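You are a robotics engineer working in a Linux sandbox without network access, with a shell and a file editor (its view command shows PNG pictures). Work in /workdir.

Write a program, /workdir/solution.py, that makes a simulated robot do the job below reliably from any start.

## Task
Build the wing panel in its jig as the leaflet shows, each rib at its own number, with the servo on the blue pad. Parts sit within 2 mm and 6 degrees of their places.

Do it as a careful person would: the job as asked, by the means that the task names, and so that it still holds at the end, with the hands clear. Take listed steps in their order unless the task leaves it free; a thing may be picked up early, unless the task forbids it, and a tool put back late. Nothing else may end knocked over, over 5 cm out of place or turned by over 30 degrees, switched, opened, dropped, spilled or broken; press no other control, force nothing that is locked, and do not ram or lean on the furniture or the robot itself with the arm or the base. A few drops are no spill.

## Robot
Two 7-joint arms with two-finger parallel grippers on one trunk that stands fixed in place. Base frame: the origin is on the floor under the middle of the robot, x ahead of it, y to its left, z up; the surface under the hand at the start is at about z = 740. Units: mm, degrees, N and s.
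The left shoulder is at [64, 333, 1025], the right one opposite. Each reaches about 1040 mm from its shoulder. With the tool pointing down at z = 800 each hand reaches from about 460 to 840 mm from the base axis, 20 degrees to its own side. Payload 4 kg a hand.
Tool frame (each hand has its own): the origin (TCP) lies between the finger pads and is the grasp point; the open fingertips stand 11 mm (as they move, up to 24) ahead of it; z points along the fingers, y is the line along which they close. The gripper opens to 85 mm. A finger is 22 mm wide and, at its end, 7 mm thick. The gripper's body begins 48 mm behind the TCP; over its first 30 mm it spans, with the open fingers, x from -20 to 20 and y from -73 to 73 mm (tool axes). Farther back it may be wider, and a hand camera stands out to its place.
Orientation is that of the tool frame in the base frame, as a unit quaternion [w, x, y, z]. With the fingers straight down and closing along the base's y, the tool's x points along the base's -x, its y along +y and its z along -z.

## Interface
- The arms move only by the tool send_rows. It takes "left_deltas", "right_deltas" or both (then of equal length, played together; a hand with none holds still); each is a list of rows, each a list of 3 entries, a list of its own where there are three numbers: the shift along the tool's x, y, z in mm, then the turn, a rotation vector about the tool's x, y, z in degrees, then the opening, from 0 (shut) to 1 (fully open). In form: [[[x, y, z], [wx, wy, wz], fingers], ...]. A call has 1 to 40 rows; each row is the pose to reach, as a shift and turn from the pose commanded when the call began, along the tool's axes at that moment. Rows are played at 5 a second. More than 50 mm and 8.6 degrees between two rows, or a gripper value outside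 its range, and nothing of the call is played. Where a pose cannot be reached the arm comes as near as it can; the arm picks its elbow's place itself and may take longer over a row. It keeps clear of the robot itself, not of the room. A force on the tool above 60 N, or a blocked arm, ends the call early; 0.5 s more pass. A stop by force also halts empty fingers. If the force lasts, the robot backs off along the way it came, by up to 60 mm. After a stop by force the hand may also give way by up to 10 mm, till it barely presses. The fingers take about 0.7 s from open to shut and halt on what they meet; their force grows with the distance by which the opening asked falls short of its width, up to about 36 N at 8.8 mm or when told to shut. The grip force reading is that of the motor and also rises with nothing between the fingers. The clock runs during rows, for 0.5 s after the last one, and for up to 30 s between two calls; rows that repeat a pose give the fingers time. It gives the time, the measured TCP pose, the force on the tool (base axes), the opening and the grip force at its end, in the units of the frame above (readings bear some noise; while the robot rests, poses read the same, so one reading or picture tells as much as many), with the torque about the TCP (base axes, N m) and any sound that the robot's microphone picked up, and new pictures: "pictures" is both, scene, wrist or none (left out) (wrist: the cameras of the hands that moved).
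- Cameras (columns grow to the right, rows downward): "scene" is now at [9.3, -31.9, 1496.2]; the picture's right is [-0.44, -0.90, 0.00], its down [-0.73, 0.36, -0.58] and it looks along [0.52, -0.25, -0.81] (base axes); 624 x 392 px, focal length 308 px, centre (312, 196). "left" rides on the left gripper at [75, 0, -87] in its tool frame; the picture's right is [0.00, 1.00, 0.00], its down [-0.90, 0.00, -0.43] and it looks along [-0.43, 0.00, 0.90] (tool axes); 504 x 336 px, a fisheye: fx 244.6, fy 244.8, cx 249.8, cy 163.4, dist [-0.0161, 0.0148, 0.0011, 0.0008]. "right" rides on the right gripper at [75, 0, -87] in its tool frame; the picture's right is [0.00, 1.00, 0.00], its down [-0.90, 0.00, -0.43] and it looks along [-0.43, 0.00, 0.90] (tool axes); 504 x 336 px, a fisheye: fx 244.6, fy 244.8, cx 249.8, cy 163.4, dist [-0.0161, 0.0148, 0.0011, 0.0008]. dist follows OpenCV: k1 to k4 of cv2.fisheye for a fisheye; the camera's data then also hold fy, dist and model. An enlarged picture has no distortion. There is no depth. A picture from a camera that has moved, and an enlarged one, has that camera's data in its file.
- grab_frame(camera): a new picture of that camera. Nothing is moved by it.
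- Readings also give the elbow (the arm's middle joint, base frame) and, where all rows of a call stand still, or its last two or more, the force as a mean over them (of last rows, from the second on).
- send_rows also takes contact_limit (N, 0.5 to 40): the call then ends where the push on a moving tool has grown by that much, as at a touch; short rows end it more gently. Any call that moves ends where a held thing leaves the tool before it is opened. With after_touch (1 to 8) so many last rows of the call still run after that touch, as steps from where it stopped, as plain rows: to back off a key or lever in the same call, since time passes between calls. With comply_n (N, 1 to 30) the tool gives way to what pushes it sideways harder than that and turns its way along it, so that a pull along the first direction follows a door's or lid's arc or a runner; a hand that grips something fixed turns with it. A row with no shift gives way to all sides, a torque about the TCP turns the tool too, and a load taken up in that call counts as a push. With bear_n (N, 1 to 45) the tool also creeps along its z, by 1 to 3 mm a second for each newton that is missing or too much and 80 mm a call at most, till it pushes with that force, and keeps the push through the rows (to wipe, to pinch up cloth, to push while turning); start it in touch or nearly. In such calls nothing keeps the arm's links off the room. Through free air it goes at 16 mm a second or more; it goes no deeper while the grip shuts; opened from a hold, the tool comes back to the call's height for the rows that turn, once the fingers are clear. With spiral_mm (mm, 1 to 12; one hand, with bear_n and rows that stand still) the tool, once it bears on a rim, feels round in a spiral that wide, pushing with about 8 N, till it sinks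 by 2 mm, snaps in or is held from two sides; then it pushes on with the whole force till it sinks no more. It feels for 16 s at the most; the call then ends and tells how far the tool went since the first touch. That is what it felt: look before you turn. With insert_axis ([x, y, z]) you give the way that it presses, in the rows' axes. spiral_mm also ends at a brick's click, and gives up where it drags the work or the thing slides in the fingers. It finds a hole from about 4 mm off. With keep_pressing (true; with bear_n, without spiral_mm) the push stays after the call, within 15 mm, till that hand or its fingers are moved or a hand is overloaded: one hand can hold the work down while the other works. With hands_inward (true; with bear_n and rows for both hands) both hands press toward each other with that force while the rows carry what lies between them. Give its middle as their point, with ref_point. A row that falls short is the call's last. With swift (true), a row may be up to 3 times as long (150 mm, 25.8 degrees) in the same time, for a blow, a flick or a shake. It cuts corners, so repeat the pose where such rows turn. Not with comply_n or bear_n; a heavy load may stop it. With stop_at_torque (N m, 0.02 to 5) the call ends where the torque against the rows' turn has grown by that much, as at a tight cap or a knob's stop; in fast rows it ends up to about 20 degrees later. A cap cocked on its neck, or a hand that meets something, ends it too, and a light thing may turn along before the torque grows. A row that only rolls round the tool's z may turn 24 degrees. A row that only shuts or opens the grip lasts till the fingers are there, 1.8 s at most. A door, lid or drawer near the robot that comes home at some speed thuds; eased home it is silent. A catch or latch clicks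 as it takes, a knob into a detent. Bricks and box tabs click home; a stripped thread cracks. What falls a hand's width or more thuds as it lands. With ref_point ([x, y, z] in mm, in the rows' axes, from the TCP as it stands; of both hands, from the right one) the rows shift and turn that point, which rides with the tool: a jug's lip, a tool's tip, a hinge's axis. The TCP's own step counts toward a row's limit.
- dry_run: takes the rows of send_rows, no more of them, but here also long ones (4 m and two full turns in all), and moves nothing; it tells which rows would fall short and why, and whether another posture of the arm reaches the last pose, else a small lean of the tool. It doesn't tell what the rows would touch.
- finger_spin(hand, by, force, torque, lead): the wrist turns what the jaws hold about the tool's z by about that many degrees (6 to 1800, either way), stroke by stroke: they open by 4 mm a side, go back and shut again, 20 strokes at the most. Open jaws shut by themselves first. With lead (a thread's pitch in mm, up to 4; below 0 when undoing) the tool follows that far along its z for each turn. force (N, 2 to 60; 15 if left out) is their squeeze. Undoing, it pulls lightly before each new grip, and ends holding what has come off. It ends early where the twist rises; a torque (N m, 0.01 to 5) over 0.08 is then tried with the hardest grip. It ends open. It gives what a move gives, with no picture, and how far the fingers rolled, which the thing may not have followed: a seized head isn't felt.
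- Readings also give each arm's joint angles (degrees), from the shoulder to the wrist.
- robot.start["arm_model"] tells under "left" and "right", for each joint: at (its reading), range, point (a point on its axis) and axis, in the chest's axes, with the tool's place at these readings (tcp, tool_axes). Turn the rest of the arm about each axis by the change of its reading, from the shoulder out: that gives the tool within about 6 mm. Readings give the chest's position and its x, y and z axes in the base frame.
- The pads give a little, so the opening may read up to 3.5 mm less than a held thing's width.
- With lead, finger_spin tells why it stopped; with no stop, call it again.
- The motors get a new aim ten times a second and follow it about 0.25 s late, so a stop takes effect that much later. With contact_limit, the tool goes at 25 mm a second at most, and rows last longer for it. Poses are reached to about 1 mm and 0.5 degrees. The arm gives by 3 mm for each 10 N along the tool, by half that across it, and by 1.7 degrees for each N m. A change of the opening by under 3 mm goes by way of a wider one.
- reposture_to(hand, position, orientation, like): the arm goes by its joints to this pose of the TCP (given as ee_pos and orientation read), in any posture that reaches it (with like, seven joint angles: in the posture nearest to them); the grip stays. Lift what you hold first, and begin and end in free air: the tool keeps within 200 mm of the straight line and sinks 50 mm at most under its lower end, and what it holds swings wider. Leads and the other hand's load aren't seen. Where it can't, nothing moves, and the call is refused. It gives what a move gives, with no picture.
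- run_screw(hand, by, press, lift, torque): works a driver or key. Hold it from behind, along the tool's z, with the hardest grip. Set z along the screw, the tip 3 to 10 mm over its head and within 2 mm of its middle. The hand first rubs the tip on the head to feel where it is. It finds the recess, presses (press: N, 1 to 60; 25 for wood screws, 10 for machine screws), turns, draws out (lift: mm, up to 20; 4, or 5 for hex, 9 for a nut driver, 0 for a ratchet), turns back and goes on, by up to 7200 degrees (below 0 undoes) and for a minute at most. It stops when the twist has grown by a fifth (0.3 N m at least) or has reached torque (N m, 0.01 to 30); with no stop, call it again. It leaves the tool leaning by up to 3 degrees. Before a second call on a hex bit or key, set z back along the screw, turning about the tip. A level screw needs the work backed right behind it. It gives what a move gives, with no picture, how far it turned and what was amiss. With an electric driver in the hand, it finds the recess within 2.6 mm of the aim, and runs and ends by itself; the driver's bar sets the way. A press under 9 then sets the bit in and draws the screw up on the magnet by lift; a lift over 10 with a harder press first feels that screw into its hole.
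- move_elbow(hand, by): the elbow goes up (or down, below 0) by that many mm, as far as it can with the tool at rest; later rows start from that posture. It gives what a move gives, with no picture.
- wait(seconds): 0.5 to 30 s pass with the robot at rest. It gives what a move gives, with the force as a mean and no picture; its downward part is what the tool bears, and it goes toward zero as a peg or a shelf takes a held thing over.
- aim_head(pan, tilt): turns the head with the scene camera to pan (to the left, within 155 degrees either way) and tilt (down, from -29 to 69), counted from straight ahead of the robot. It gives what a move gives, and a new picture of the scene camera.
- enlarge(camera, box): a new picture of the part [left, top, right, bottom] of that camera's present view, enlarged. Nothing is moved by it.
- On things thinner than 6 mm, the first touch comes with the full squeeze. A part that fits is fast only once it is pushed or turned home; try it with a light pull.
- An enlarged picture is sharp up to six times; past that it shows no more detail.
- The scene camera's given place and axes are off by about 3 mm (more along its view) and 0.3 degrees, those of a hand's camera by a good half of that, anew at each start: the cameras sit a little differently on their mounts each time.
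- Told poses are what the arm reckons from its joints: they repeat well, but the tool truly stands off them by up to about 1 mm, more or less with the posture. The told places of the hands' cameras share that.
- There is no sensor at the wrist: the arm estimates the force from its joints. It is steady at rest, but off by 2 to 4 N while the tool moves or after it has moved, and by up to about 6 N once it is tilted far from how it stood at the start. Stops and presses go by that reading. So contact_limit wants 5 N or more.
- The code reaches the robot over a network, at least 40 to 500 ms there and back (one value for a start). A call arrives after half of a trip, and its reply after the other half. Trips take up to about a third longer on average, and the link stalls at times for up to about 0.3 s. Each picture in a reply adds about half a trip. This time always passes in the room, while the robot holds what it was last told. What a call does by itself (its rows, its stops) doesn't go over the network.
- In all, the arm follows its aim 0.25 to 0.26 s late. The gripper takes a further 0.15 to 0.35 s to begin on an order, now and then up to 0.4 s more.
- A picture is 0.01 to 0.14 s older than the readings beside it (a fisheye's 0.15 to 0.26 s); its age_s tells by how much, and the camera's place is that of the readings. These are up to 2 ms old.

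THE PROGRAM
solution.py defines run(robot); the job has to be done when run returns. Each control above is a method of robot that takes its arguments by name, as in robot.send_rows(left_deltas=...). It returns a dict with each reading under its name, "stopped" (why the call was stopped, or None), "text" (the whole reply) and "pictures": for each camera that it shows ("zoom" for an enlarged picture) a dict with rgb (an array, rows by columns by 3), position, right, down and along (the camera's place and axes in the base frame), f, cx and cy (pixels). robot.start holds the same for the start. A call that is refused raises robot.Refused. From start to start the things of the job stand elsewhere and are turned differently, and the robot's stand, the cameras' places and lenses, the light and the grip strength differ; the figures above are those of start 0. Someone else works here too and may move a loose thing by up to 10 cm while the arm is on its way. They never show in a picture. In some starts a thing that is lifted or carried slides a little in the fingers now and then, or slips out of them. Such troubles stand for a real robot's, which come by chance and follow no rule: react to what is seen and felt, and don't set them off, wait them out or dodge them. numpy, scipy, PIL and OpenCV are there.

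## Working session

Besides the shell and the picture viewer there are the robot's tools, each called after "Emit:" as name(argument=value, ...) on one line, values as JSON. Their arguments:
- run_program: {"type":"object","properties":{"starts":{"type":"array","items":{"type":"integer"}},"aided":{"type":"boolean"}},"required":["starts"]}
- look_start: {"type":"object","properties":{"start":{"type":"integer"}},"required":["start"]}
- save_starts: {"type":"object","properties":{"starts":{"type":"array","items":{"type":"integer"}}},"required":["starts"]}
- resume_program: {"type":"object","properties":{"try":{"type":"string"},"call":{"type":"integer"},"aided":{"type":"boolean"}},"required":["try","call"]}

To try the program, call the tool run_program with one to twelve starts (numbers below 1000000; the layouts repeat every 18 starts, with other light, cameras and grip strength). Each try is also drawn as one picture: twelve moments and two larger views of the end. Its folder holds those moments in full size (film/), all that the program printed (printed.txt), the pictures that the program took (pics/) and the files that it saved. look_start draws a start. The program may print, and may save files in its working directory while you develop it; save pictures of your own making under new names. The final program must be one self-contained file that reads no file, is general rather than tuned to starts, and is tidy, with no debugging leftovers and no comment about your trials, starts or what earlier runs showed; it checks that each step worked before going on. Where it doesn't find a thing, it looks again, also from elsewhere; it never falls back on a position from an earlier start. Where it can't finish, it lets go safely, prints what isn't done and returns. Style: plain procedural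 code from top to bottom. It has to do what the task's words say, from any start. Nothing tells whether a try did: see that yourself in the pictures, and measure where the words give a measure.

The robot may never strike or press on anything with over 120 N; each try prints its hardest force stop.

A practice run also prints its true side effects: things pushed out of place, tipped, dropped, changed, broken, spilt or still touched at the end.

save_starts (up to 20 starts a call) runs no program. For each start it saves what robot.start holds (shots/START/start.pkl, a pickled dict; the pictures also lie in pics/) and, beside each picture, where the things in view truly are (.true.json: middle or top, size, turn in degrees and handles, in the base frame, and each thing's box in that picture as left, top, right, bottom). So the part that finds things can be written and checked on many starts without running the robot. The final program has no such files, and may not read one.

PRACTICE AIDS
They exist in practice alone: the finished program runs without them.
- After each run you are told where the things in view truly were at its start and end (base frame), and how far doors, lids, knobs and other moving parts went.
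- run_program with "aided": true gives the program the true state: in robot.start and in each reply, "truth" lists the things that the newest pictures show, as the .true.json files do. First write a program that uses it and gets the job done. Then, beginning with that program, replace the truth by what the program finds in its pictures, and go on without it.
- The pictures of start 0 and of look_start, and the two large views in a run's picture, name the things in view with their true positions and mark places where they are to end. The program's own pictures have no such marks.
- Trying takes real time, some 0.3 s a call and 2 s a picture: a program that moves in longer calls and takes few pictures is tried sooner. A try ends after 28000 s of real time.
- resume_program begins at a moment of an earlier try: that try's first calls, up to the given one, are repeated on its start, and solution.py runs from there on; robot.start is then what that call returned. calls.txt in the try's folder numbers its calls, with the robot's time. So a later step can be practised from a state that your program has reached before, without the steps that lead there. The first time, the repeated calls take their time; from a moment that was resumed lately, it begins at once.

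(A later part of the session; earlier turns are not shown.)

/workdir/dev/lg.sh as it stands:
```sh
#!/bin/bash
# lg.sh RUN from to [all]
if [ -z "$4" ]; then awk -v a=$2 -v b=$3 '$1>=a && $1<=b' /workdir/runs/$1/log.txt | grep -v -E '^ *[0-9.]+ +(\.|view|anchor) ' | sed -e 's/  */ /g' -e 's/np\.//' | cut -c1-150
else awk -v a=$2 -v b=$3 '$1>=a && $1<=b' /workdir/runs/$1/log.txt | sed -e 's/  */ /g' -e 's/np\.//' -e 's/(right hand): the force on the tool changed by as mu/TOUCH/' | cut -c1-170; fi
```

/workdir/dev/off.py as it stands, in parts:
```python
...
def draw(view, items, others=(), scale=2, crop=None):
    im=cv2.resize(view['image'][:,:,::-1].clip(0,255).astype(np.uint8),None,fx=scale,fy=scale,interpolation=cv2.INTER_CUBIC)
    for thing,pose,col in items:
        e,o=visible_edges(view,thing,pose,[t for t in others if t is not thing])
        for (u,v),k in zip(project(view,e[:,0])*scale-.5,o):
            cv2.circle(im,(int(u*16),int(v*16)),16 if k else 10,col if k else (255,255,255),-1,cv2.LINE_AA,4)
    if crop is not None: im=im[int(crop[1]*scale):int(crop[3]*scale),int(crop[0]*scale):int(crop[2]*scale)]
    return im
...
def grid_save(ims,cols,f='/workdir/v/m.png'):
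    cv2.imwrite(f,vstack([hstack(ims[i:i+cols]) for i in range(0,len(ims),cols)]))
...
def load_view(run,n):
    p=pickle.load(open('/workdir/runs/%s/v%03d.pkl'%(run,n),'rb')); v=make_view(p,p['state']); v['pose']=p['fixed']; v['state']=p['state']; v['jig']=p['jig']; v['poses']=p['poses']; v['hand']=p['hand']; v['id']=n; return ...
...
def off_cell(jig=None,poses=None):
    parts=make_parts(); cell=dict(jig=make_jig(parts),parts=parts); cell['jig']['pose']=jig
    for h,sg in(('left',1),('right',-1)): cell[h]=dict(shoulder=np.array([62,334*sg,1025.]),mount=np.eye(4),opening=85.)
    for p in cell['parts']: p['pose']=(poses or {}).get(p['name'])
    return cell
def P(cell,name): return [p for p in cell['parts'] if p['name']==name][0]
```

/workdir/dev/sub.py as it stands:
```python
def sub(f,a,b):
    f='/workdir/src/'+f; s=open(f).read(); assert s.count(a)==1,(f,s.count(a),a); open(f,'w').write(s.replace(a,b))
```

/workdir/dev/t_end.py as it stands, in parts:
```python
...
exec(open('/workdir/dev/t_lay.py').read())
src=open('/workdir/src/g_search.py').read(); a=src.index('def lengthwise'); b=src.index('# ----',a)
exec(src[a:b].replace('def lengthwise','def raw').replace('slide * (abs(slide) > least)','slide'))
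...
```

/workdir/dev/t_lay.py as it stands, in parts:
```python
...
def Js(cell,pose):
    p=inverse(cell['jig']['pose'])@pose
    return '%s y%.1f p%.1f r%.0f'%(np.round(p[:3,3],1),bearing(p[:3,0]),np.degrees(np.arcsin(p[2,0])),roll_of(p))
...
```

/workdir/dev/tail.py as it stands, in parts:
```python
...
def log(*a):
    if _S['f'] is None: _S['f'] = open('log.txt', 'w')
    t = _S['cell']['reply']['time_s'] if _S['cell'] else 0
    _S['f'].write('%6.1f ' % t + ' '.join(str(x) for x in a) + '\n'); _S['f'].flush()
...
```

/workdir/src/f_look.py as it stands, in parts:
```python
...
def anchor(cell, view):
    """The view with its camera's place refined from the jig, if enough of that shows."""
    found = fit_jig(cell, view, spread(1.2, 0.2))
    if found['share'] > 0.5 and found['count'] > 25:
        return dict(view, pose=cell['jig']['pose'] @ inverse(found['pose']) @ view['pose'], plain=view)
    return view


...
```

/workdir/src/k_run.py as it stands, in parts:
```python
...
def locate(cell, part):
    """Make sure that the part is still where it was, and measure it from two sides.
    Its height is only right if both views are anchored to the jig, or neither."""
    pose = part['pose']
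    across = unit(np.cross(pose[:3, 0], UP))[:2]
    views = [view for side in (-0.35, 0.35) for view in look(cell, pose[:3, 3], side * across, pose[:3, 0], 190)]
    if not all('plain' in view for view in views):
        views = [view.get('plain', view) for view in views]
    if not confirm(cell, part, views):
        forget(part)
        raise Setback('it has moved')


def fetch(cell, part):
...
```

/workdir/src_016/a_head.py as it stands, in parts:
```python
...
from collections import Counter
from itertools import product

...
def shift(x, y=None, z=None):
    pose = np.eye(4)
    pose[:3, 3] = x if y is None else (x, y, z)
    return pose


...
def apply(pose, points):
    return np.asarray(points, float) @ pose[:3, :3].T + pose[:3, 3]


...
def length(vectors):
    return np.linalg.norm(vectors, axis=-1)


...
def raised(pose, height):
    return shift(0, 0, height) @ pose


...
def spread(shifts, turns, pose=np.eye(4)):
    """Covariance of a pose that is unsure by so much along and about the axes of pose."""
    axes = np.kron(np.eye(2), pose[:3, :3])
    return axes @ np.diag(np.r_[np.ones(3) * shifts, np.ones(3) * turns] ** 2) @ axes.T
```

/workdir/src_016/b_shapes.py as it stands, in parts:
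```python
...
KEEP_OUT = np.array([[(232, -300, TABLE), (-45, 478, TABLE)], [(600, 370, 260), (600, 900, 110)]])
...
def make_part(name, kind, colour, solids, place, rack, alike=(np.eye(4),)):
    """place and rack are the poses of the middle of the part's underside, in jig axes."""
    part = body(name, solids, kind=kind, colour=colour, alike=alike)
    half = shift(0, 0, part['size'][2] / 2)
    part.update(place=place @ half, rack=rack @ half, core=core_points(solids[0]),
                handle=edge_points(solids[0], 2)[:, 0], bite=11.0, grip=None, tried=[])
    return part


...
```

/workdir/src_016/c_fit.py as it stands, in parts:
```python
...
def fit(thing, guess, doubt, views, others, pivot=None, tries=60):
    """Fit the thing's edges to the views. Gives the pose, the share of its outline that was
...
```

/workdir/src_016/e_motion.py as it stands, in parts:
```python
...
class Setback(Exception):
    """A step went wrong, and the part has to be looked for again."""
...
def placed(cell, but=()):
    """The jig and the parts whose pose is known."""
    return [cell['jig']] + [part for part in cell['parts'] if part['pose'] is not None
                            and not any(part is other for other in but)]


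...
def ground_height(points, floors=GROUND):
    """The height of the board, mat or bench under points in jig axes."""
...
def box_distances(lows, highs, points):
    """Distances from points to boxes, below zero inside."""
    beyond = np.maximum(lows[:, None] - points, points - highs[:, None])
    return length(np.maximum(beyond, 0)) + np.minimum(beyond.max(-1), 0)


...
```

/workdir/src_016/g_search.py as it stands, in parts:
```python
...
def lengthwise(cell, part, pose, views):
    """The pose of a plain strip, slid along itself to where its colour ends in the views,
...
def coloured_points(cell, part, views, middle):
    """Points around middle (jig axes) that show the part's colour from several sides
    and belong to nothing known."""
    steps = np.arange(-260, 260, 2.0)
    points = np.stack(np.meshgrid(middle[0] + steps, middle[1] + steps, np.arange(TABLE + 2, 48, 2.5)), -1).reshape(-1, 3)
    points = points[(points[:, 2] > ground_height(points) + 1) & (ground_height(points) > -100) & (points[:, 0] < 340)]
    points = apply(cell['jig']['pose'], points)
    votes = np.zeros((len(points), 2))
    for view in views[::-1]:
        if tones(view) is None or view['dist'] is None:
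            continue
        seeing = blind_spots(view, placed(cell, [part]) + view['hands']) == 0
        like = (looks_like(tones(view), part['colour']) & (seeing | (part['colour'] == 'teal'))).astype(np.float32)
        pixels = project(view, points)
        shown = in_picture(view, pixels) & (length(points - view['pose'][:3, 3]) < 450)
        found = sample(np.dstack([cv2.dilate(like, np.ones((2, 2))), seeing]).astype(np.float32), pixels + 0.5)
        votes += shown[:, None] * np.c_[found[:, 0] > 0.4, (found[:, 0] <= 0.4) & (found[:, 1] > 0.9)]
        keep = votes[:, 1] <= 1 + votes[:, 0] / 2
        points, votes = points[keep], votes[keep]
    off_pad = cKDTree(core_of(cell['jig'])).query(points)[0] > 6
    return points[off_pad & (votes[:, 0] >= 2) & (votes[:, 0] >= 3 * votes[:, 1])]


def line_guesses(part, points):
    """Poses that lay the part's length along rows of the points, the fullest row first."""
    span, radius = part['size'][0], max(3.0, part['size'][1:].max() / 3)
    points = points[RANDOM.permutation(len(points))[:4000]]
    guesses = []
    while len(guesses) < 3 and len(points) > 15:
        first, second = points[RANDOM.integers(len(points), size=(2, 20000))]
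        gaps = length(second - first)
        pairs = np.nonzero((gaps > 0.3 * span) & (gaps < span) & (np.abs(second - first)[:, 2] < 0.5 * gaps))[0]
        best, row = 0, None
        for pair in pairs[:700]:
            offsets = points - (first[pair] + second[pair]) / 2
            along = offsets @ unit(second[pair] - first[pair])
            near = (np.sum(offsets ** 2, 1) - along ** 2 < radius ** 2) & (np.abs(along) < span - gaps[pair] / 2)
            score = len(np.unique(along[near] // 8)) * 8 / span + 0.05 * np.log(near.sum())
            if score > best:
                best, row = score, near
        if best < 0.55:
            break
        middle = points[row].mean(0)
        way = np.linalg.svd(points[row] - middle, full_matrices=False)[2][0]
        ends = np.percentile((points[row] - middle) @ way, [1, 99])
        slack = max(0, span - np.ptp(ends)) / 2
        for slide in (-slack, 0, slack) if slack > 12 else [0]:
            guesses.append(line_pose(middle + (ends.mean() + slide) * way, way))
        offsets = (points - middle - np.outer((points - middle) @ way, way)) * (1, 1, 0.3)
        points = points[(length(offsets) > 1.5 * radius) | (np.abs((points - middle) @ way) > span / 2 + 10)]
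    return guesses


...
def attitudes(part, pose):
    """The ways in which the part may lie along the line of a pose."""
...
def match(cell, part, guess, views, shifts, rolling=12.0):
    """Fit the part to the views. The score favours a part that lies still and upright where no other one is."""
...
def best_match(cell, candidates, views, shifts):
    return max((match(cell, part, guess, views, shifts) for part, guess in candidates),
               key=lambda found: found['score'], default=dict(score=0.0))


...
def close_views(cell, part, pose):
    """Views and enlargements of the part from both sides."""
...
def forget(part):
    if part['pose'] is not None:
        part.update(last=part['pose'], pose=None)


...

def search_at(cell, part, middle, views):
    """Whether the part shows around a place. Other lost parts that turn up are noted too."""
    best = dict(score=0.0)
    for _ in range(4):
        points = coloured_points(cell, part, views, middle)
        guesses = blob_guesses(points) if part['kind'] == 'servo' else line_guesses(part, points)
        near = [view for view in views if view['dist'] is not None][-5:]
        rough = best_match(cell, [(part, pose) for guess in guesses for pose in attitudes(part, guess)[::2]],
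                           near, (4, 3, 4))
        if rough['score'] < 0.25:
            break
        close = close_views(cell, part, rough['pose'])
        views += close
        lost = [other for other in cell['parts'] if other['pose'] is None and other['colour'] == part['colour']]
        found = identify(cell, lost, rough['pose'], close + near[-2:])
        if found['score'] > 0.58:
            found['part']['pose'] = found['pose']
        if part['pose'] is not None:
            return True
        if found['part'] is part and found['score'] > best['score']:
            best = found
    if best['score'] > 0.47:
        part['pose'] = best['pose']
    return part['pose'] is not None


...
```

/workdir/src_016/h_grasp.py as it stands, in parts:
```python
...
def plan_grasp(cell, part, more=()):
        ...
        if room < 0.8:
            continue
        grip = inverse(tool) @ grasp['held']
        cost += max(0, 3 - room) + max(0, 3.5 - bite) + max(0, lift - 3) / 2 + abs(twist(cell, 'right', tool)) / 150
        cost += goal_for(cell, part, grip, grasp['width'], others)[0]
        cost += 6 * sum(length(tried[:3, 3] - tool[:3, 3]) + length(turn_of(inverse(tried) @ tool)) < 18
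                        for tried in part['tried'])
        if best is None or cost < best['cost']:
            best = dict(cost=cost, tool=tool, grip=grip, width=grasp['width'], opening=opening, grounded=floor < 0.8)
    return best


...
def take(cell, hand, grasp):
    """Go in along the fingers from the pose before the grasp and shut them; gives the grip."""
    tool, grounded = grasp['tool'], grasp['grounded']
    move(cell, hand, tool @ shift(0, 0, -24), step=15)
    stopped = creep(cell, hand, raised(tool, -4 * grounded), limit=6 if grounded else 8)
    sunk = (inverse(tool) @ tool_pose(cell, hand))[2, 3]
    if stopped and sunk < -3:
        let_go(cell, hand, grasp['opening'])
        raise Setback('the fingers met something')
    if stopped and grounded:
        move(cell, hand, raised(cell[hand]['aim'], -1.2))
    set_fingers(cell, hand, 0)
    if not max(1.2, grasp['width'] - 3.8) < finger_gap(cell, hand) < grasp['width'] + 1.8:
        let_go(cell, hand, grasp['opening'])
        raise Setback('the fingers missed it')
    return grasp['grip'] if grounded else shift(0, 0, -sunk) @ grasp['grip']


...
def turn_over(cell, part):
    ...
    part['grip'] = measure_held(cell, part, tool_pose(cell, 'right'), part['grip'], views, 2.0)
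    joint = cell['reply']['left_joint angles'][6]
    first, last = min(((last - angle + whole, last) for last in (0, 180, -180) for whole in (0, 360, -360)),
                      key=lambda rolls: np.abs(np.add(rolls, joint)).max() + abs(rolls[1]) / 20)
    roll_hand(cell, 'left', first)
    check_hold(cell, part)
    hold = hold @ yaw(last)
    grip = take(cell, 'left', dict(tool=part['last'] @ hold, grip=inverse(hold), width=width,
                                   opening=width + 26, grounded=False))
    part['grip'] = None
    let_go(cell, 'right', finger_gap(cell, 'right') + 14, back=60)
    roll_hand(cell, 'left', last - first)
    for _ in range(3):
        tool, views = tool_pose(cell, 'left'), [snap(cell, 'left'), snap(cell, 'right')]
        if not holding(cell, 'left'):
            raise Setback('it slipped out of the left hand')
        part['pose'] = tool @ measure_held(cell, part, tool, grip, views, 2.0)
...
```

View /workdir/v/a.png

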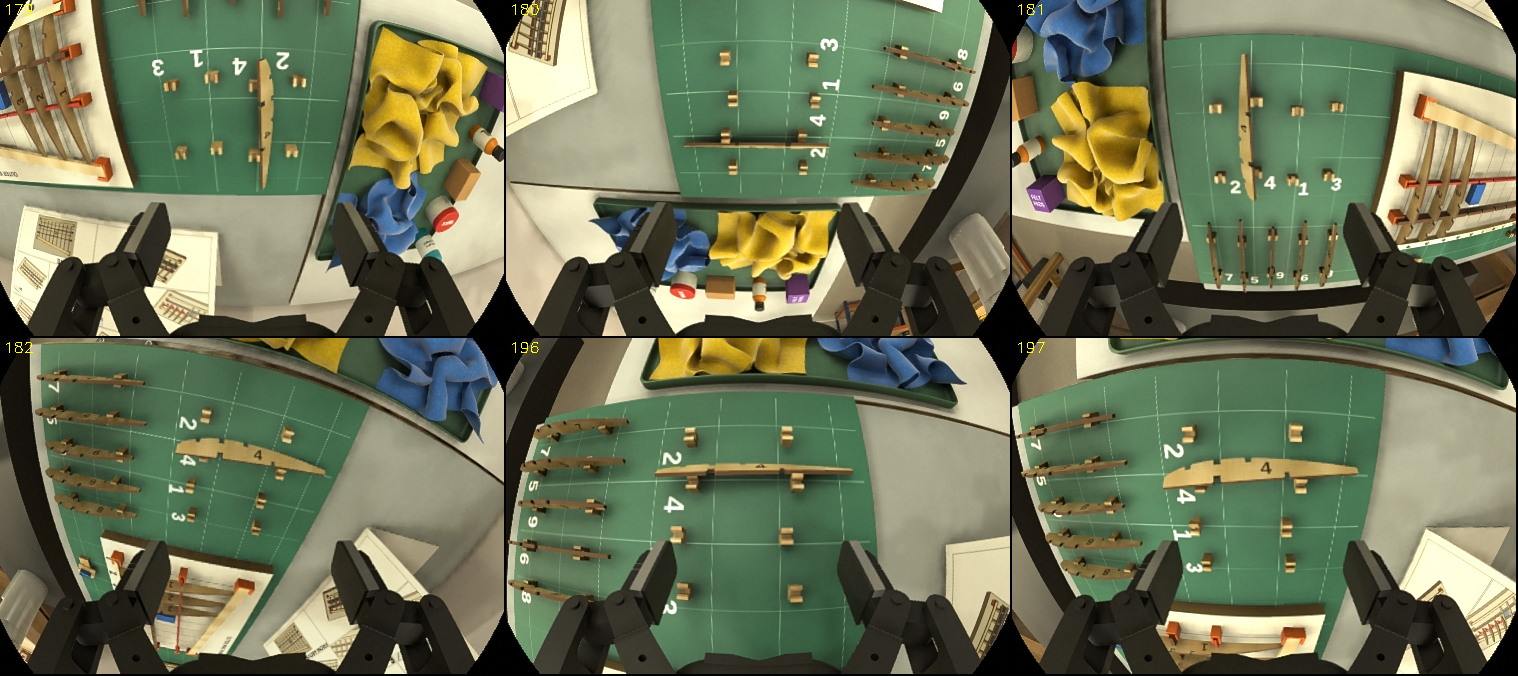

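View /workdir/v/b.png

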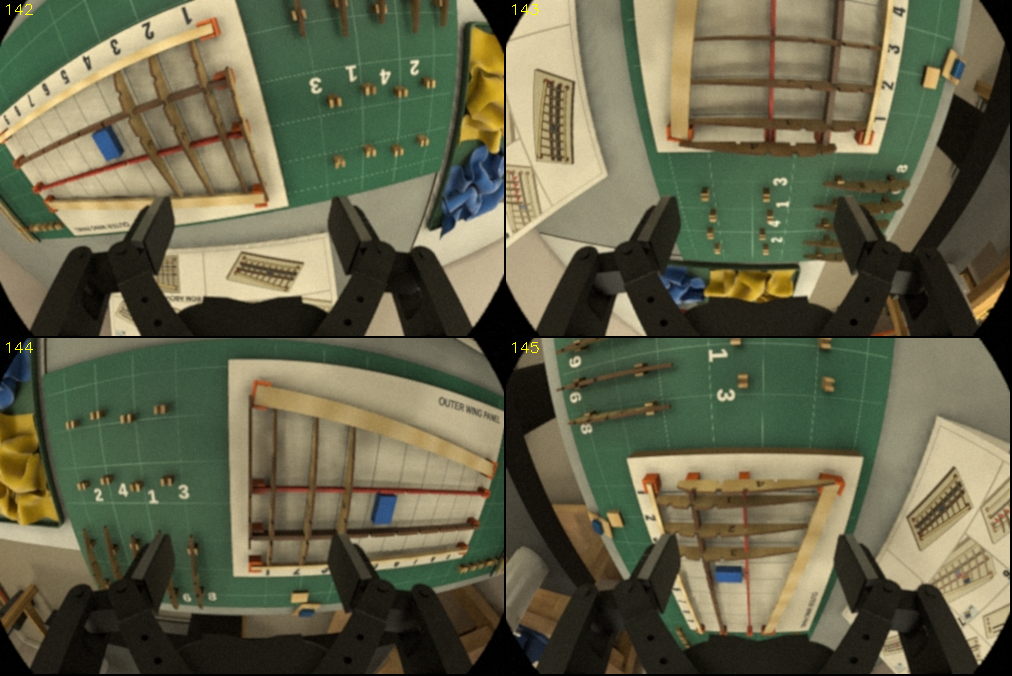

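```bash
cd /workdir && python3 - <<'E'
import sys; sys.path.insert(0,'dev')
from sub import sub
sub('g_search.py',"""    points = points[(points[:, 2] > ground_height(points) + 1) & (ground_height(points) > -100) & (points[:, 0] < 340)]
    points = apply(cell['jig']['pose'], points)
""","""    points = points[(points[:, 2] > ground_height(points) + 1) & (ground_height(points) > -100) & (points[:, 0] < 340)]
    points = apply(cell['jig']['pose'], points[box_distances(*KEEP_OUT, points).min(0) > 0])
""")
sub('g_search.py',"""    guesses = []
    while len(guesses) < 3 and len(points) > 15:
        first, second""","""    guesses = []
    for _ in range(3):
        if len(points) < 15:
            break
        first, second""")
sub('g_search.py','''def search_at(cell, part, middle, views):''','''def promise(part, found):
    """How much a rough match is worth a close look: less far from where the part was, and where it was sought before."""
    middle = found['pose'][:3, 3]
    visits = sum(length(middle - place) < 40 for place in part['sought'])
    return found['score'] - length(middle - part['last'][:3, 3]) / 2000 - 0.15 * visits


def search_at(cell, part, middle, views):''')
sub('g_search.py','''        rough = best_match(cell, [(part, pose) for guess in guesses for pose in attitudes(part, guess)[::2]],
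                           near, (4, 3, 4))
        if rough['score'] < 0.25:
            break
        close = close_views(cell, part, rough['pose'])
        views += close
''','''        roughs = [match(cell, part, pose, near, (4, 3, 4)) for guess in guesses for pose in attitudes(part, guess)[::2]]
        rough = max((found for found in roughs if found['score'] > 0.25), key=partial(promise, part), default=None)
        if rough is None:
            break
        part['sought'].append(rough['pose'][:3, 3])
        close = close_views(cell, part, rough['pose'])
        if not close:
            continue
        views += close
''')
sub('a_head.py',"from itertools import product","from functools import partial\nfrom itertools import product")
sub('b_shapes.py',"grip=None, tried=[])","grip=None, tried=[], sought=[])")
sub('k_run.py',"""        forget(part)
        raise Setback('it has moved')
""","""        forget(part)
        raise Setback('it has moved')
    part['sought'].clear()
""")
sub('h_grasp.py',"best = dict(cost=cost, tool=tool, grip=grip, width=grasp['width'], opening=opening, grounded=floor < 0.8)","best = dict(grasp, cost=cost, tool=tool, grip=grip, bite=bite, opening=opening, grounded=floor < 0.8)")
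sub('h_grasp.py',"    if stopped and sunk < -3:","    if stopped and -sunk > max(3, grasp['bite'] - 5):")
sub('h_grasp.py',"    return grasp['grip'] if grounded else shift(0, 0, -sunk) @ grasp['grip']","    return grasp['grip'] if grounded and sunk > -3 else shift(0, 0, -sunk) @ grasp['grip']")
sub('h_grasp.py',"opening=width + 26, grounded=False))","bite=0, opening=width + 26, grounded=False))")
E
cat dev/t_srch.py
```

```text
import sys; args=sys.argv[1:]; __name__='x'
exec(open('/workdir/dev/t_lay.py').read())
import re
def LV(run,n):
    v=load_view(run,n); return v
for run in args:
    start=int(run.split('start')[1])
    tc,out=truth_cell(start%18)
    lines=open('/workdir/runs/%s/log.txt'%run).read().split('\n')
    segs=[]; cur=None
    for l in lines:
        w=l.split()
        if len(w)<2: continue
        if w[1]=='=====': break
        if w[1]=='SEARCH': cur=dict(name=' '.join(w[2:]),views=[]); segs.append(cur)
        if w[1]=='view' and cur: cur['views'].append(int(w[2]))
    cell=off_cell(LV(run,5)['jig'])
    print('==',run)
    for p,t in out: print('   truth',p['name'],Js(tc,p['pose']))
    it=iter([5,6,7,8]); look=lambda *a,**k:[anchor(cell,LV(run,next(it)))]
    _m=match
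    def match(*a,**k):
        r=_m(*a,**k); R.append(r); return r
    R=[]
    survey(cell)
    print('   survey', ' '.join('%.2f/%.2f'%(r['share'],r['colour']) for r in R),'lost',[p['name'] for p in cell['parts'] if p['pose'] is None])
    match=_m
    for s in segs:
        p=P(cell,s['name']); t0=time.time()
        if p['pose'] is not None: print('   skip',s['name']); continue
        vs=[anchor(cell,LV(run,n)) for n in s['views'][:8]]
        calls=[]
        def close_views(c,part,pose):
            calls.append(pose); return vs[4:]
        _id=identify
        def identify(*a):
            r=_id(*a); print('      rough',Js(cell,calls[-1]),'->',r['part']['name'],'%.2f %.2f %.2f'%(r['score'],r['share'],r['colour']),Js(cell,r['pose'])); return r
        last=np.clip(apply(inverse(cell['jig']['pose']), p['last'][:3, 3])[:2], (-120, -520), (110, 340))
        ok=search_at(cell,p,last,vs[:4]); identify=_id
        print('   search',s['name'],ok,ok and Js(cell,p['pose']),'%.0fs'%(time.time()-t0))
```

```bash
cd /workdir && cat > dev/t_rough.py <<'E'
# replays the first rough guess of every search of the runs
import sys; args=sys.argv[1:]; __name__='x'
exec(open('/workdir/dev/t_lay.py').read())
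import re
for run in args:
    run,*lim=run.split(':')
    L=open('/workdir/runs/%s/log.txt'%run).read().split('\n'); segs=[]; cur=None
    for l in L:
        w=l.split()
        if len(w)<2: continue
        if w[1]=='SEARCH':
            m=re.match(r'.*SEARCH (.*?) \[(.*?)\]',l); cur=dict(t=w[0],name=m[1],last=np.array(m[2].split(),float),views=[]); segs.append(cur)
        if w[1]=='view' and cur: cur['views'].append(int(w[2]))
        if w[1]=='SEARCHED': cur['end']=l.split('SEARCHED')[1]; cur=None
    for s in segs:
        if lim and not float(lim[0])<float(s['t'])<float(lim[1]): continue
        vs=[load_view(run,n) for n in s['views'][:4]]; cell=off_cell(vs[0]['jig'],vs[0]['poses']); vs=[anchor(cell,v) for v in vs]
        p=P(cell,s['name']); p['last']=cell['jig']['pose']@shift(s['last']); t0=time.time(); calls=[]
        def close_views(c,part,pose):
            calls.append(pose); raise StopIteration
        try: search_at(cell,p,np.clip(s['last'][:2],(-120,-520),(110,340)),vs)
        except StopIteration: pass
        print(run,s['t'],'rough',calls and Js(cell,calls[0]),'| was',s['end'],'%.0fs'%(time.time()-t0))
E
timeout 570 python3 dev/t_rough.py 018_start68:700:1300 018_start70:600:900
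```

```text
018_start68 779.1 rough [103.  349.7  -7.6] y3.0 p-0.0 r1 | was  rib 4 True [332.1 443.3 -16.5] y-179.3 p0.0 r-0 8s
018_start68 840.1 rough [291.2 443.  -16.5] y-179.0 p0.0 r0 | was  rib 4 True [101.6 355.4 -12.2] y2.9 p-4.9 r-149 8s
018_start68 946.0 rough [102.8 349.9  -7.6] y2.9 p-0.0 r1 | was  rib 4 True [295.2 179.   20.3] y112.2 p35.4 r-172 8s
018_start68 1027.2 rough [276.7 419.5  -7.3] y160.3 p-16.7 r125 | was  rib 4 True [300.6 205.6  18.5] y88.4 p0.6 r-45 8s
018_start68 1103.3 rough [102.  356.7 -10.2] y2.5 p-4.0 r-139 | was  rib 4 True [312.9 203.4   1.3] y-115.8 p18.6 r109 4s
018_start68 1202.1 rough [102.8 354.8  -8.4] y1.8 p-3.1 r42 | was  rib 4 True [302.5 193.   19.5] y-59.3 p-34.3 r180 4s
018_start68 1260.9 rough [ 97.6 353.3  -6.7] y-176.8 p4.6 r-40 | was  rib 4 True [311.2 192.8  12.9] y123.4 p26.7 r-171 5s
018_start70 630.5 rough [-209.8   79.9   18.9] y12.4 p36.1 r-88 | was  rib 4 True [298.  135.9  23.5] y110.1 p29.8 r103 9s
018_start70 680.8 rough [ 59.1 174.   26.8] y0.0 p-0.4 r2 | was  rib 4 True [318.  165.7   5.7] y-117.7 p26.5 r-160 10s
018_start70 778.3 rough [ 64.3 174.1  26.7] y-0.1 p-0.7 r1 | was  rib 4 True [295.7 139.9  28.3] y-120.0 p17.9 r30 4s
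018_start70 870.5 rough [ 64.3 174.1  26.5] y-0.1 p-0.8 r2 | was  rib 4 True [293.1 142.9  18.2] y-66.1 p-36.4 r-104 10s
```

```bash
cd /workdir && for r in runs/018_*; do awk -v r=$r '/INJECT/{i=$0; sub(/.*INJECT /,"",i)} /slipped out/{t=$1; f=1; if(i=="")i="(real)"} /SEARCHED/&&f==1{e=$0; sub(/.*(True|False) /,"",e); f=2; n=0; ev=""} f==2&&/SETBACK|TURN |DRAG|PUTASIDE|LAYDOWN|UNWIND/{ev=ev" "$2} f==2&&/SEAT.*True$/{print substr(r,15),t,i,"=>",e,"|",ev,"+"int($1-t); f=0; i=""}' $r/log.txt; done | sed -e 's/  */ /g' -e 's/ p-\?0\.[0-9] r-\?0 =>/ =>/' | cut -c1-170
```

```text
66 311.4 leading edge [-24.2 -77.4 39.4] y60.0 => [-26.3 -78.5 22.2] y60.0 p6.7 r-9 | +111
66 544.5 rib 2 [ 79.5 283.6 53.7] y-0.1 => [294.2 194.9 20.7] y-49.5 p-32.0 r-96 | SETBACK PUTASIDE +199
66 816.2 (real) => [ 71.7 216.8 -7.5] y0.5 p0.0 r-0 | +201
66 1095.7 rib 6 [-26.7 124.1 53.5] y-0.1 => [-53. 122.8 25.5] y0.1 p29.6 r0 | +101
66 1320.3 rib 9 [-67.1 257.3 53.8] y0.0 => [-67.1 255.4 -7.5] y0.2 p0.0 r-0 | +117
66 1474.4 servo [-117.2 84.1 49. ] y23.9 => [-115.2 75.9 -6.6] y8.7 p-0.4 r14 | +147
66 1824.4 front stringer [ -1.7 -153.7 45.6] y45.0 => [ -1.8 -151.5 34.3] y45.2 p-0.2 r33 | +106
67 253.2 red comb [ 33.9 -170.2 40. ] y37.6 => [ 29.4 -163.3 3.7] y-140.0 p0.6 r90 | TURN +166
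67 678.2 rib 4 [ 56.4 140.5 53.3] y-0.0 => [ 57. 140.3 29.8] y-0.3 p-3.6 r0 | +86
67 842.5 rib 6 [-27.3 123.6 53.4] y-0.0 => [-62.5 123.7 21.4] y0.0 p25.4 r0 | +95
67 1112.2 servo [-127.2 60.8 48.9] y21.4 => [-123.3 65.8 -7.5] y23.2 p-0.7 r11 | +144
68 613.6 rib 3 [ 58.5 139.1 53.4] y0.0 => [ 57.9 137.6 29.8] y-0.4 p-3.8 r-0 | +107
69 866.2 rib 5 [-29.9 199.7 53.6] y-0.1 => [-25.9 201.9 -7.6] y1.7 p0.1 r28 | PUTASIDE +168
69 1288.8 servo [-1.5 19. 48.8] y-0.0 => [-2.5 18.4 36.8] y-0.2 p1.6 r-0 | +124
69 1628.8 rear stringer [ 20.2 -391.8 45.3] y6.3 => [ 19.5 -391.9 -16. ] y6.6 p-0.0 r-0 | +128
70 610.8 rib 4 [ 64.2 174.3 53.3] y-0.0 => [298. 135.9 23.5] y110.1 p29.8 r103 | SETBACK SETBACK SETBACK SETBACK SETBACK SETBACK +565
70 1263.7 rib 6 [-49. 187.5 53.5] y-0.1 => [-49.3 186.9 10.5] y-0.3 p0.0 r-0 | PUTASIDE +170
70 1522.5 rib 8 [-62.6 179.4 53.4] y-0.1 => [-62.6 178.5 10.5] y0.0 p0.0 r-0 | +114
70 1734.2 servo [-150.6 59.1 51.2] y49.1 p2.3 r-4 => [-150.3 63.3 -12. ] y50.1 p0.0 r-0 | +151
70 1924.5 carbon spar [ 18.5 -333.4 45.6] y7.6 => [ 18.9 -332.8 -5.8] y-172.3 p-2.9 r-1 | +125
70 2089.4 front stringer [ 10.2 -302.1 45.6] y20.8 => [ 11.1 -300.1 -16. ] y-159.2 p-0.0 r0 | +128
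71 517.7 rib 2 [ 71. 249.5 53.5] y-0.1 => [ 70.9 248.9 -7.5] y-0.1 p0.0 r0 | +123
71 773.4 rib 5 [-30.6 199.3 53.6] y-0.0 => [-30. 198.9 -7.5] y-0.2 p-0.0 r0 | +122
71 1141.0 servo [-57.5 18.9 48.9] y179.9 => [-89.4 2.8 -3.3] y-0.2 p36.5 r-0 | +149
71 1441.8 front stringer [ 18. -480.7 45. ] y170.4 => [ 17.1 -481. -25. ] y-9.4 p0.0 r0 | +121
72 215.1 red comb [ 27.9 -219.8 39.7] y22.5 => [ 26.7 -218.5 6.8] y22.6 p-0.8 r-2 | +114
72 363.8 leading edge [-29.8 -58.2 39.5] y67.5 => [-52.7 -53.8 11.1] y63.6 p7.9 r18 | +213
72 654.6 rib 2 [ 86.2 317.6 53.3] y-0.0 => [ 86.9 317.5 -7.5] y-0.1 p0.0 r-0 | +108
72 1127.0 servo [-113.5 19. 49. ] y-0.0 => [-113.8 19.2 -12. ] y-0.1 p-0.0 r0 | +141
72 1357.3 front stringer [ -2.9 -181.8 45. ] y48.5 => [ -1.8 -183.7 23. ] y49.8 p12.8 r29 | +105
72 1499.7 rear stringer [ 21.9 -241.4 45.1] y38.7 => [ 22.3 -241.7 -3.6] y38.2 p4.1 r-0 | +111
73 943.7 rib 2 [ 55.5 181.5 53.5] y-0.0 => [ 55.7 181.4 10.5] y0.0 p0.0 r0 | +107
73 1252.7 rib 6 [-70.3 252. 53.6] y-0.1 => [-70.7 264.1 -16.5] y-0.6 p-0.0 r-90 | TURN +177
73 1572.5 rib 9 [-66.9 256.1 53.5] y-0.2 => [-67.5 256. -7.5] y-0.4 p-0.0 r0 | +119
73 1729.6 servo [-110.6 107.9 48.9] y18.9 => [-109.2 113.8 -6.7] y29.6 p-19.0 r-0 | +147
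73 1993.6 front stringer [ 23.4 -412.4 45. ] y44.0 => [ 20.9 -414.4 0.9] y44.0 p-5.0 r62 | PUTASIDE PUTASIDE PUTASIDE +339
73 2372.2 rear stringer [ 20.8 -361.4 45.1] y12.8 => [ 22.4 -368.2 -9.2] y-163.8 p-2.2 r0 | +119
74 610.3 rib 3 [ 47.8 107.5 53.4] y-0.0 => [ 47.2 107.9 30.2] y0.0 p-3.9 r-0 | +100
74 1050.3 servo [-117. 39.5 49. ] y7.3 => [-116.7 40. -12. ] y4.2 p-0.0 r0 | +141
74 1230.4 carbon spar [ 8.4 -151.8 45.7] y52.5 => [ 9.3 -148.7 33.6] y52.4 p-1.0 r-1 | +106
74 1481.8 front stringer [ 29.8 -495.9 45.6] y-174.1 => [ 30.9 -495.6 -25. ] y6.1 p-0.0 r-0 | +122
75 250.9 (real) => [ 19.1 -290.3 -1.5] y0.1 p0.0 r0 | +108
75 671.8 rib 5 [-52.4 265.4 53.7] y-0.0 => [-50.8 263.7 -7.5] y-0.1 p0.0 r0 | +107
75 857.7 rib 7 [-69.3 341.1 53.9] y-0.1 => [-67.6 339.9 -7.5] y-0.1 p0.0 r0 | PUTASIDE +147
```

```bash
cd /workdir && grep -E "dark comb|SETBACK|=====" runs/018_start70/log.txt | awk '$1>1900' | sed 's/  */ /g' | cut -c1-150; echo; dev/lg.sh 018_start73 2040 2340 | grep -v -E "confirm (rib|dark|red|lead|trail|servo)|ends|jig now|INSPECT" | head -50; grep "carbon" runs/018_start73/log.txt | tail -6
```

```text
1924.5 SETBACK in check_hold it slipped out of the fingers
1945.8 confirm dark comb True 0.68/0.99 555 [ 0.7 -0.6 16.7] y90.0 p0.1 r-0 S
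1981.2 ===== carbon spar
2050.2 ===== front stringer
2089.4 SETBACK in check_hold it slipped out of the fingers
2110.4 confirm dark comb True 0.73/0.48 234 [ 0.5 -0.3 17.8] y90.0 p0.1 r4 
2145.8 ===== front stringer
2217.5 ===== rear stringer
2298.4 confirm dark comb True 0.64/0.53 225 [ 0.1 -0.7 18.2] y90.0 p0.4 r-1 
2298.4 INSPECTED unseated ['dark comb'] lost []
2298.4 ===== dark comb
2307.8 confirm dark comb True 0.65/0.14 138 [ 0.2 -0. 19.6] y90.1 p0.8 r1 
2340.9 ===== dark comb
2348.3 confirm dark comb True 0.62/0.60 268 [-0.4 0.6 23. ] y90.1 p0.3 r6 
2380.3 ===== dark comb
2387.0 confirm dark comb True 0.65/0.60 252 [ 0. 0.6 22.9] y89.9 p0.1 r5 
2391.8 SETBACK in locate it has moved
2410.2 confirm dark comb True 0.68/0.11 659 [-0.6 0.2 24.3] y89.8 p0.1 r10 
2410.2 INSPECTED unseated ['dark comb', 'carbon spar', 'front stringer'] lost ['carbon spar']
2432.8 confirm dark comb False 0.56/0.07 639 None 
2447.6 SEARCH dark comb [-0.6 0.2 24.3] y89.8 p0.1 r10
2482.9 identify [258. 66.6 29.6] y-89.8 p-4.1 r8 -> dark comb 0.25 0.32/0.47 [274. 38.2 24.6] y-91.4 p-4.8 r-6
2556.4 identify [277. 49.2 12.7] y-89.7 p-8.6 r-122 -> dark comb 0.28 0.34/0.55 [279.3 26.5 17.3] y-91.1 p-4.3 r36
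2577.2 identify [277.6 47. 18.2] y90.3 p10.7 r-28 -> dark comb 0.29 0.36/0.53 [285.2 8.3 3.7] y89.9 p6.2 r56
2603.2 identify [278.8 9. 15.5] y-86.8 p-13.4 r-3 -> dark comb 0.28 0.34/0.55 [274.7 30.2 24. ] y-86.1 p-13.0 r-15
2689.3 identify [ -0.2 -33.5 17.6] y90.3 p0.6 r-5 -> dark comb 0.57 0.62/0.71 [ 2.4 -4.4 23.1] y89.9 p0.2 r-15
2719.1 identify [ 0.8 -34.4 17.6] y89.9 p-0.1 r5 -> dark comb 0.67 0.72/0.75 [ 0.3 -0.1 16.5] y89.8 p-0.1 r0
2719.1 SEARCHED dark comb True [ 0.3 -0.1 16.5] y89.8 p-0.1 r0
2719.1 ===== front stringer
2783.8 ===== rear stringer
2870.6 confirm dark comb True 0.63/0.43 229 [ 0.6 -0.6 17.6] y90.0 p0.2 r-1 

2040.0 confirm rear stringer True 0.86/0.97 650 [ 20. -421.1 -4. ] y0.0 p-0.0 r0 
2054.4 identify [ 19.1 -415.3 1.2] y44.1 p-4.7 r-8 -> front stringer 0.74 0.80/0.98 [ 20.9 -414.4 0.9] y44.0 p-5.0 r62
2054.4 SEARCHED front stringer True [ 20.9 -414.4 0.9] y44.0 p-5.0 r62
2054.4 ===== front stringer
2069.8 confirm front stringer True 0.81/1.00 360 [ 20.8 -414.6 -0.3] y44.0 p-5.1 r67 
2069.8 grasp front stringer ('cost 3.7 open 16.0 w 4.0', False, array([19. , -3.1, 0. ]), 'h45 s24')
2096.1 held 0.81 45 err [ 0.84 -1.39 17.29 -0.13 0.53 -0. ] tip [20. -1.7 -0.1] chg 1.6
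2099.3 held 0.72 35 err [ 0.73 -19.52 7.89 0.07 -0.05 0.08] tip [39.6 -2.1 0. ] chg 19.7
2102.2 held 0.83 53 err [-0.1 18.97 7.74 -0.08 0.04 -0.01] tip [20.4 -1.7 0.1] chg 19.2
2105.1 held 0.72 35 err [ 0.23 -20.22 8.12 -0.13 0.09 -0.04] tip [40.4 -1.8 0.3] chg 20.0
2109.0 held 0.86 51 err [-1.13 20.25 1.27 -0.27 0.35 -0.01] tip [20.5 -2. 0.2] chg 19.9
2109.0 LOWER front stringer True
2114.7 confirm front stringer True 0.73/0.60 302 [-21.7 19.5 25.6] y89.9 p-0.1 r93 
2114.7 SEAT front stringer True [ 1.06 19.48 -0.44 -0.11 2.94 -0.08] False
2114.7 ===== front stringer
2127.0 confirm front stringer True 0.81/0.87 341 [-22.8 19.5 26.1] y90.0 p0.0 r107 
2127.0 grasp front stringer ('cost 17.0 open 9.5 w 4.0', False, array([ 0. , -3.6, 0. ]), 'h90 s0')
2154.5 SEAT front stringer False False False
2168.2 PUTASIDE front stringer [ 20. -328. -4.] y-0.0 p-0.0 r90
2168.2 ===== front stringer
2177.2 confirm front stringer True 0.78/1.00 348 [ 20. -328.6 -4. ] y0.2 p0.0 r90 
2177.2 grasp front stringer ('cost 1.1 open 16.0 w 4.0', False, array([19. , -3.1, -0. ]), 'h0 s0')
2202.5 held 0.73 37 err [ 0.53 -18.2 19.52 -0.41 -0.01 -0.1 ] tip [37.5 -3.1 0.2] chg 18.5
2202.5 SEAT front stringer False False False
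2222.1 PUTASIDE front stringer [ 20. -328. -4.] y-0.0 p-0.0 r90
2222.1 ===== front stringer
2231.2 confirm front stringer True 0.74/0.94 348 [ 39.2 -328.1 -4. ] y-0.2 p-0.0 r90 
2231.2 grasp front stringer ('cost 1.0 open 16.0 w 4.0', False, array([19. , -3.1, 0. ]), 'h-0 s0')
2257.8 held 0.72 37 err [ 0.26 -20. 19.17 -0.36 0.15 -0.36] tip [39.2 -2.3 0.3] chg 20.3
2257.8 SEAT front stringer False False False
2277.4 PUTASIDE front stringer [ 20. -328. -4.] y-0.0 p-0.0 r90
2277.4 ===== front stringer
2286.5 confirm front stringer True 0.74/0.93 348 [ 40.6 -328.9 -4. ] y0.2 p-0.0 r90 
2286.5 grasp front stringer ('cost 1.8 open 16.0 w 4.0', False, array([-19. , -3.1, -0. ]), 'h-180 s0')
2318.7 held 0.82 45 err [ 0.03 -0.94 18.26 0.31 -0.15 -0.25] tip [-19.9 -3.3 -0.1] chg 1.2
2322.1 held 0.81 43 err [ 0.22 0.2 8.66 0.55 -0.3 -0.09] tip [-20. -3.7 -0.2] chg 1.1
2324.8 held 0.86 43 err [ 0.18 -0.36 8.2 -0.13 0. 0.17] tip [-20. -3.3 -0.3] chg 0.5
2328.2 held 0.85 41 err [ 0.08 -0.07 -0.02 -0.1 -0.23 0.18] tip [-20. -3.4 -0.2] chg 0.6
2328.2 LOWER front stringer True
2333.0 confirm front stringer True 0.88/0.87 306 [-22.7 -0.3 25.9] y-89.9 p0.1 r92 S
2333.0 SEAT front stringer True [ 0.07 -0.26 -0.11 -0.07 -2.17 0.06] True
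2333.0 ===== rear stringer
1942.6  LOWER carbon spar True
1947.6   confirm carbon spar True 0.82/0.29 320 [-0.1  1.  28.1] y-89.9 p0.1 r1 S
1947.6  SEAT carbon spar True [-0.07  0.95 -0.35 -0.1  -0.82  0.08] True
2015.4   confirm carbon spar True 0.79/0.66 644 [-0.6  1.  28.5] y-90.0 p-0.1 r-3 S
2392.2   confirm carbon spar True 0.72/0.69 628 [-0.1  1.  28.6] y-90.0 p-0.1 r-5 S
2516.3   confirm carbon spar True 0.71/0.65 627 [-0.   1.  28.5] y-90.1 p-0.1 r-4 S
```

```bash
cd /workdir && dev/lg.sh 018_start73 2096 2106 all | grep -E "view|ends|held"; dev/lg.sh 018_start73 2202 2203 all | grep -E "view|ends|held"; cat dev/t_endv.py
```

```text
2096.1 view 401 left 
2096.1 view 402 right 
2096.1 view 403 left zoom
2096.1 view 404 left zoom
2096.1 ends -0.91
2096.1 held 0.81 45 err [ 0.84 -1.39 17.29 -0.13 0.53 -0. ] tip [20. -1.7 -0.1] chg 1.6
2099.3 view 405 right 
2099.3 view 406 left zoom
2099.3 view 407 left zoom
2099.3 ends -19.64
2099.3 held 0.72 35 err [ 0.73 -19.52 7.89 0.07 -0.05 0.08] tip [39.6 -2.1 0. ] chg 19.7
2102.2 view 408 right 
2102.2 view 409 left zoom
2102.2 view 410 left zoom
2102.2 ends 19.20
2102.2 held 0.83 53 err [-0.1 18.97 7.74 -0.08 0.04 -0.01] tip [20.4 -1.7 0.1] chg 19.2
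2105.1 view 411 right 
2105.1 view 412 left zoom
2105.1 view 413 left zoom
2105.1 ends -19.99
2105.1 held 0.72 35 err [ 0.23 -20.22 8.12 -0.13 0.09 -0.04] tip [40.4 -1.8 0.3] chg 20.0
2202.5 view 426 left 
2202.5 view 427 right 
2202.5 view 428 left zoom
2202.5 view 429 left zoom
2202.5 ends -18.45
2202.5 held 0.73 37 err [ 0.53 -18.2 19.52 -0.41 -0.01 -0.1 ] tip [37.5 -3.1 0.2] chg 18.5
exec(open('/workdir/dev/off.py').read())
def seat_views(run):
    out={}; vs=[]
    for l in open('/workdir/runs/%s/log.txt'%run):
        w=l.split()
        if len(w)>2 and w[1]=='view': vs.append(int(w[2]))
        if len(w)>4 and w[1]=='SEAT' and w[2] in('carbon','front','rear') and w[4]=='True': out[' '.join(w[2:4])]=vs[-3:]
    return out
if __name__=='__main__':
  ims=[]
  for run in sys.argv[1:]:
    for name,ns in seat_views(run).items():
        v=[load_view(run,n) for n in ns]; cell=off_cell(v[0]['jig'],v[0]['poses']); p=P(cell,name)
        f=fit_jig(cell,v[2],spread(1.2,0.2)); v=[anchor(cell,x) for x in v]
        pose=match(cell,p,p['pose'],v,(1,1,1),3.0)['pose']; pose=lengthwise(cell,p,pose,v)
        im=draw(v[2],[(p,pose,(0,0,255)),(cell['jig'],cell['jig']['pose'],(255,0,0))],placed(cell),scale=1)
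        im=cv2.resize(im,(500,500)); cv2.putText(im,'%s %s %.2f %d y%.1f'%(run[4:],name[:4],f['share'],f['count'],apply(inverse(cell['jig']['pose']),pose[:3,3])[1]),(3,14),0,.5,(255,0,255),1); ims.append(im)
  grid_save(ims,3)
```

```bash
cd /workdir && cat > /tmp/t.py <<'E'
import sys; __name__='x'
exec(open('/workdir/dev/t_lay.py').read())
run='018_start73'
ims=[]
for ids,z in (((405,406,407),8),((427,428,429),19.5)):
    vs=[load_view(run,n) for n in ids]; cell=off_cell(vs[0]['jig'],vs[0]['poses']); p=P(cell,'front stringer'); vs=[anchor(cell,v) for v in vs]
    g=raised(cell['jig']['pose']@p['place'],z)@shift(0,-0.6,0)
    g=fit(p,g,spread((0.1,1,1),(0.5,0.3,0.3),g),vs,placed(cell,[p]))['pose']
    print(Js(cell,g),Js(cell,lengthwise(cell,p,g,vs)))
    for v in vs:
        print(v['id'],Js(cell,lengthwise(cell,p,g,[v])))
        im=draw(v,[(p,g,(0,0,255))],placed(cell),1); ims.append(cv2.resize(im,None,fx=480/im.shape[1],fy=480/im.shape[1]))
grid_save(ims,3)
E
python3 /tmp/t.py
```

```text
[-22.2  -0.   34.1] y90.0 p-0.0 r0 [-22.2 -19.6  34.1] y90.0 p-0.0 r0
405 [-22.2  -0.   34.1] y90.0 p-0.0 r0
406 [-22.2  -0.   34.1] y90.0 p-0.0 r0
407 [-22.2 -19.6  34.1] y90.0 p-0.0 r0
[-22.   -0.   45.1] y90.1 p-0.2 r-0 [-22.  -18.   45.2] y90.1 p-0.2 r-0
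427 [-22.   -0.   45.1] y90.1 p-0.2 r-0
428 [-22.   -0.   45.1] y90.1 p-0.2 r-0
429 [-22.  -18.   45.2] y90.1 p-0.2 r-0
```

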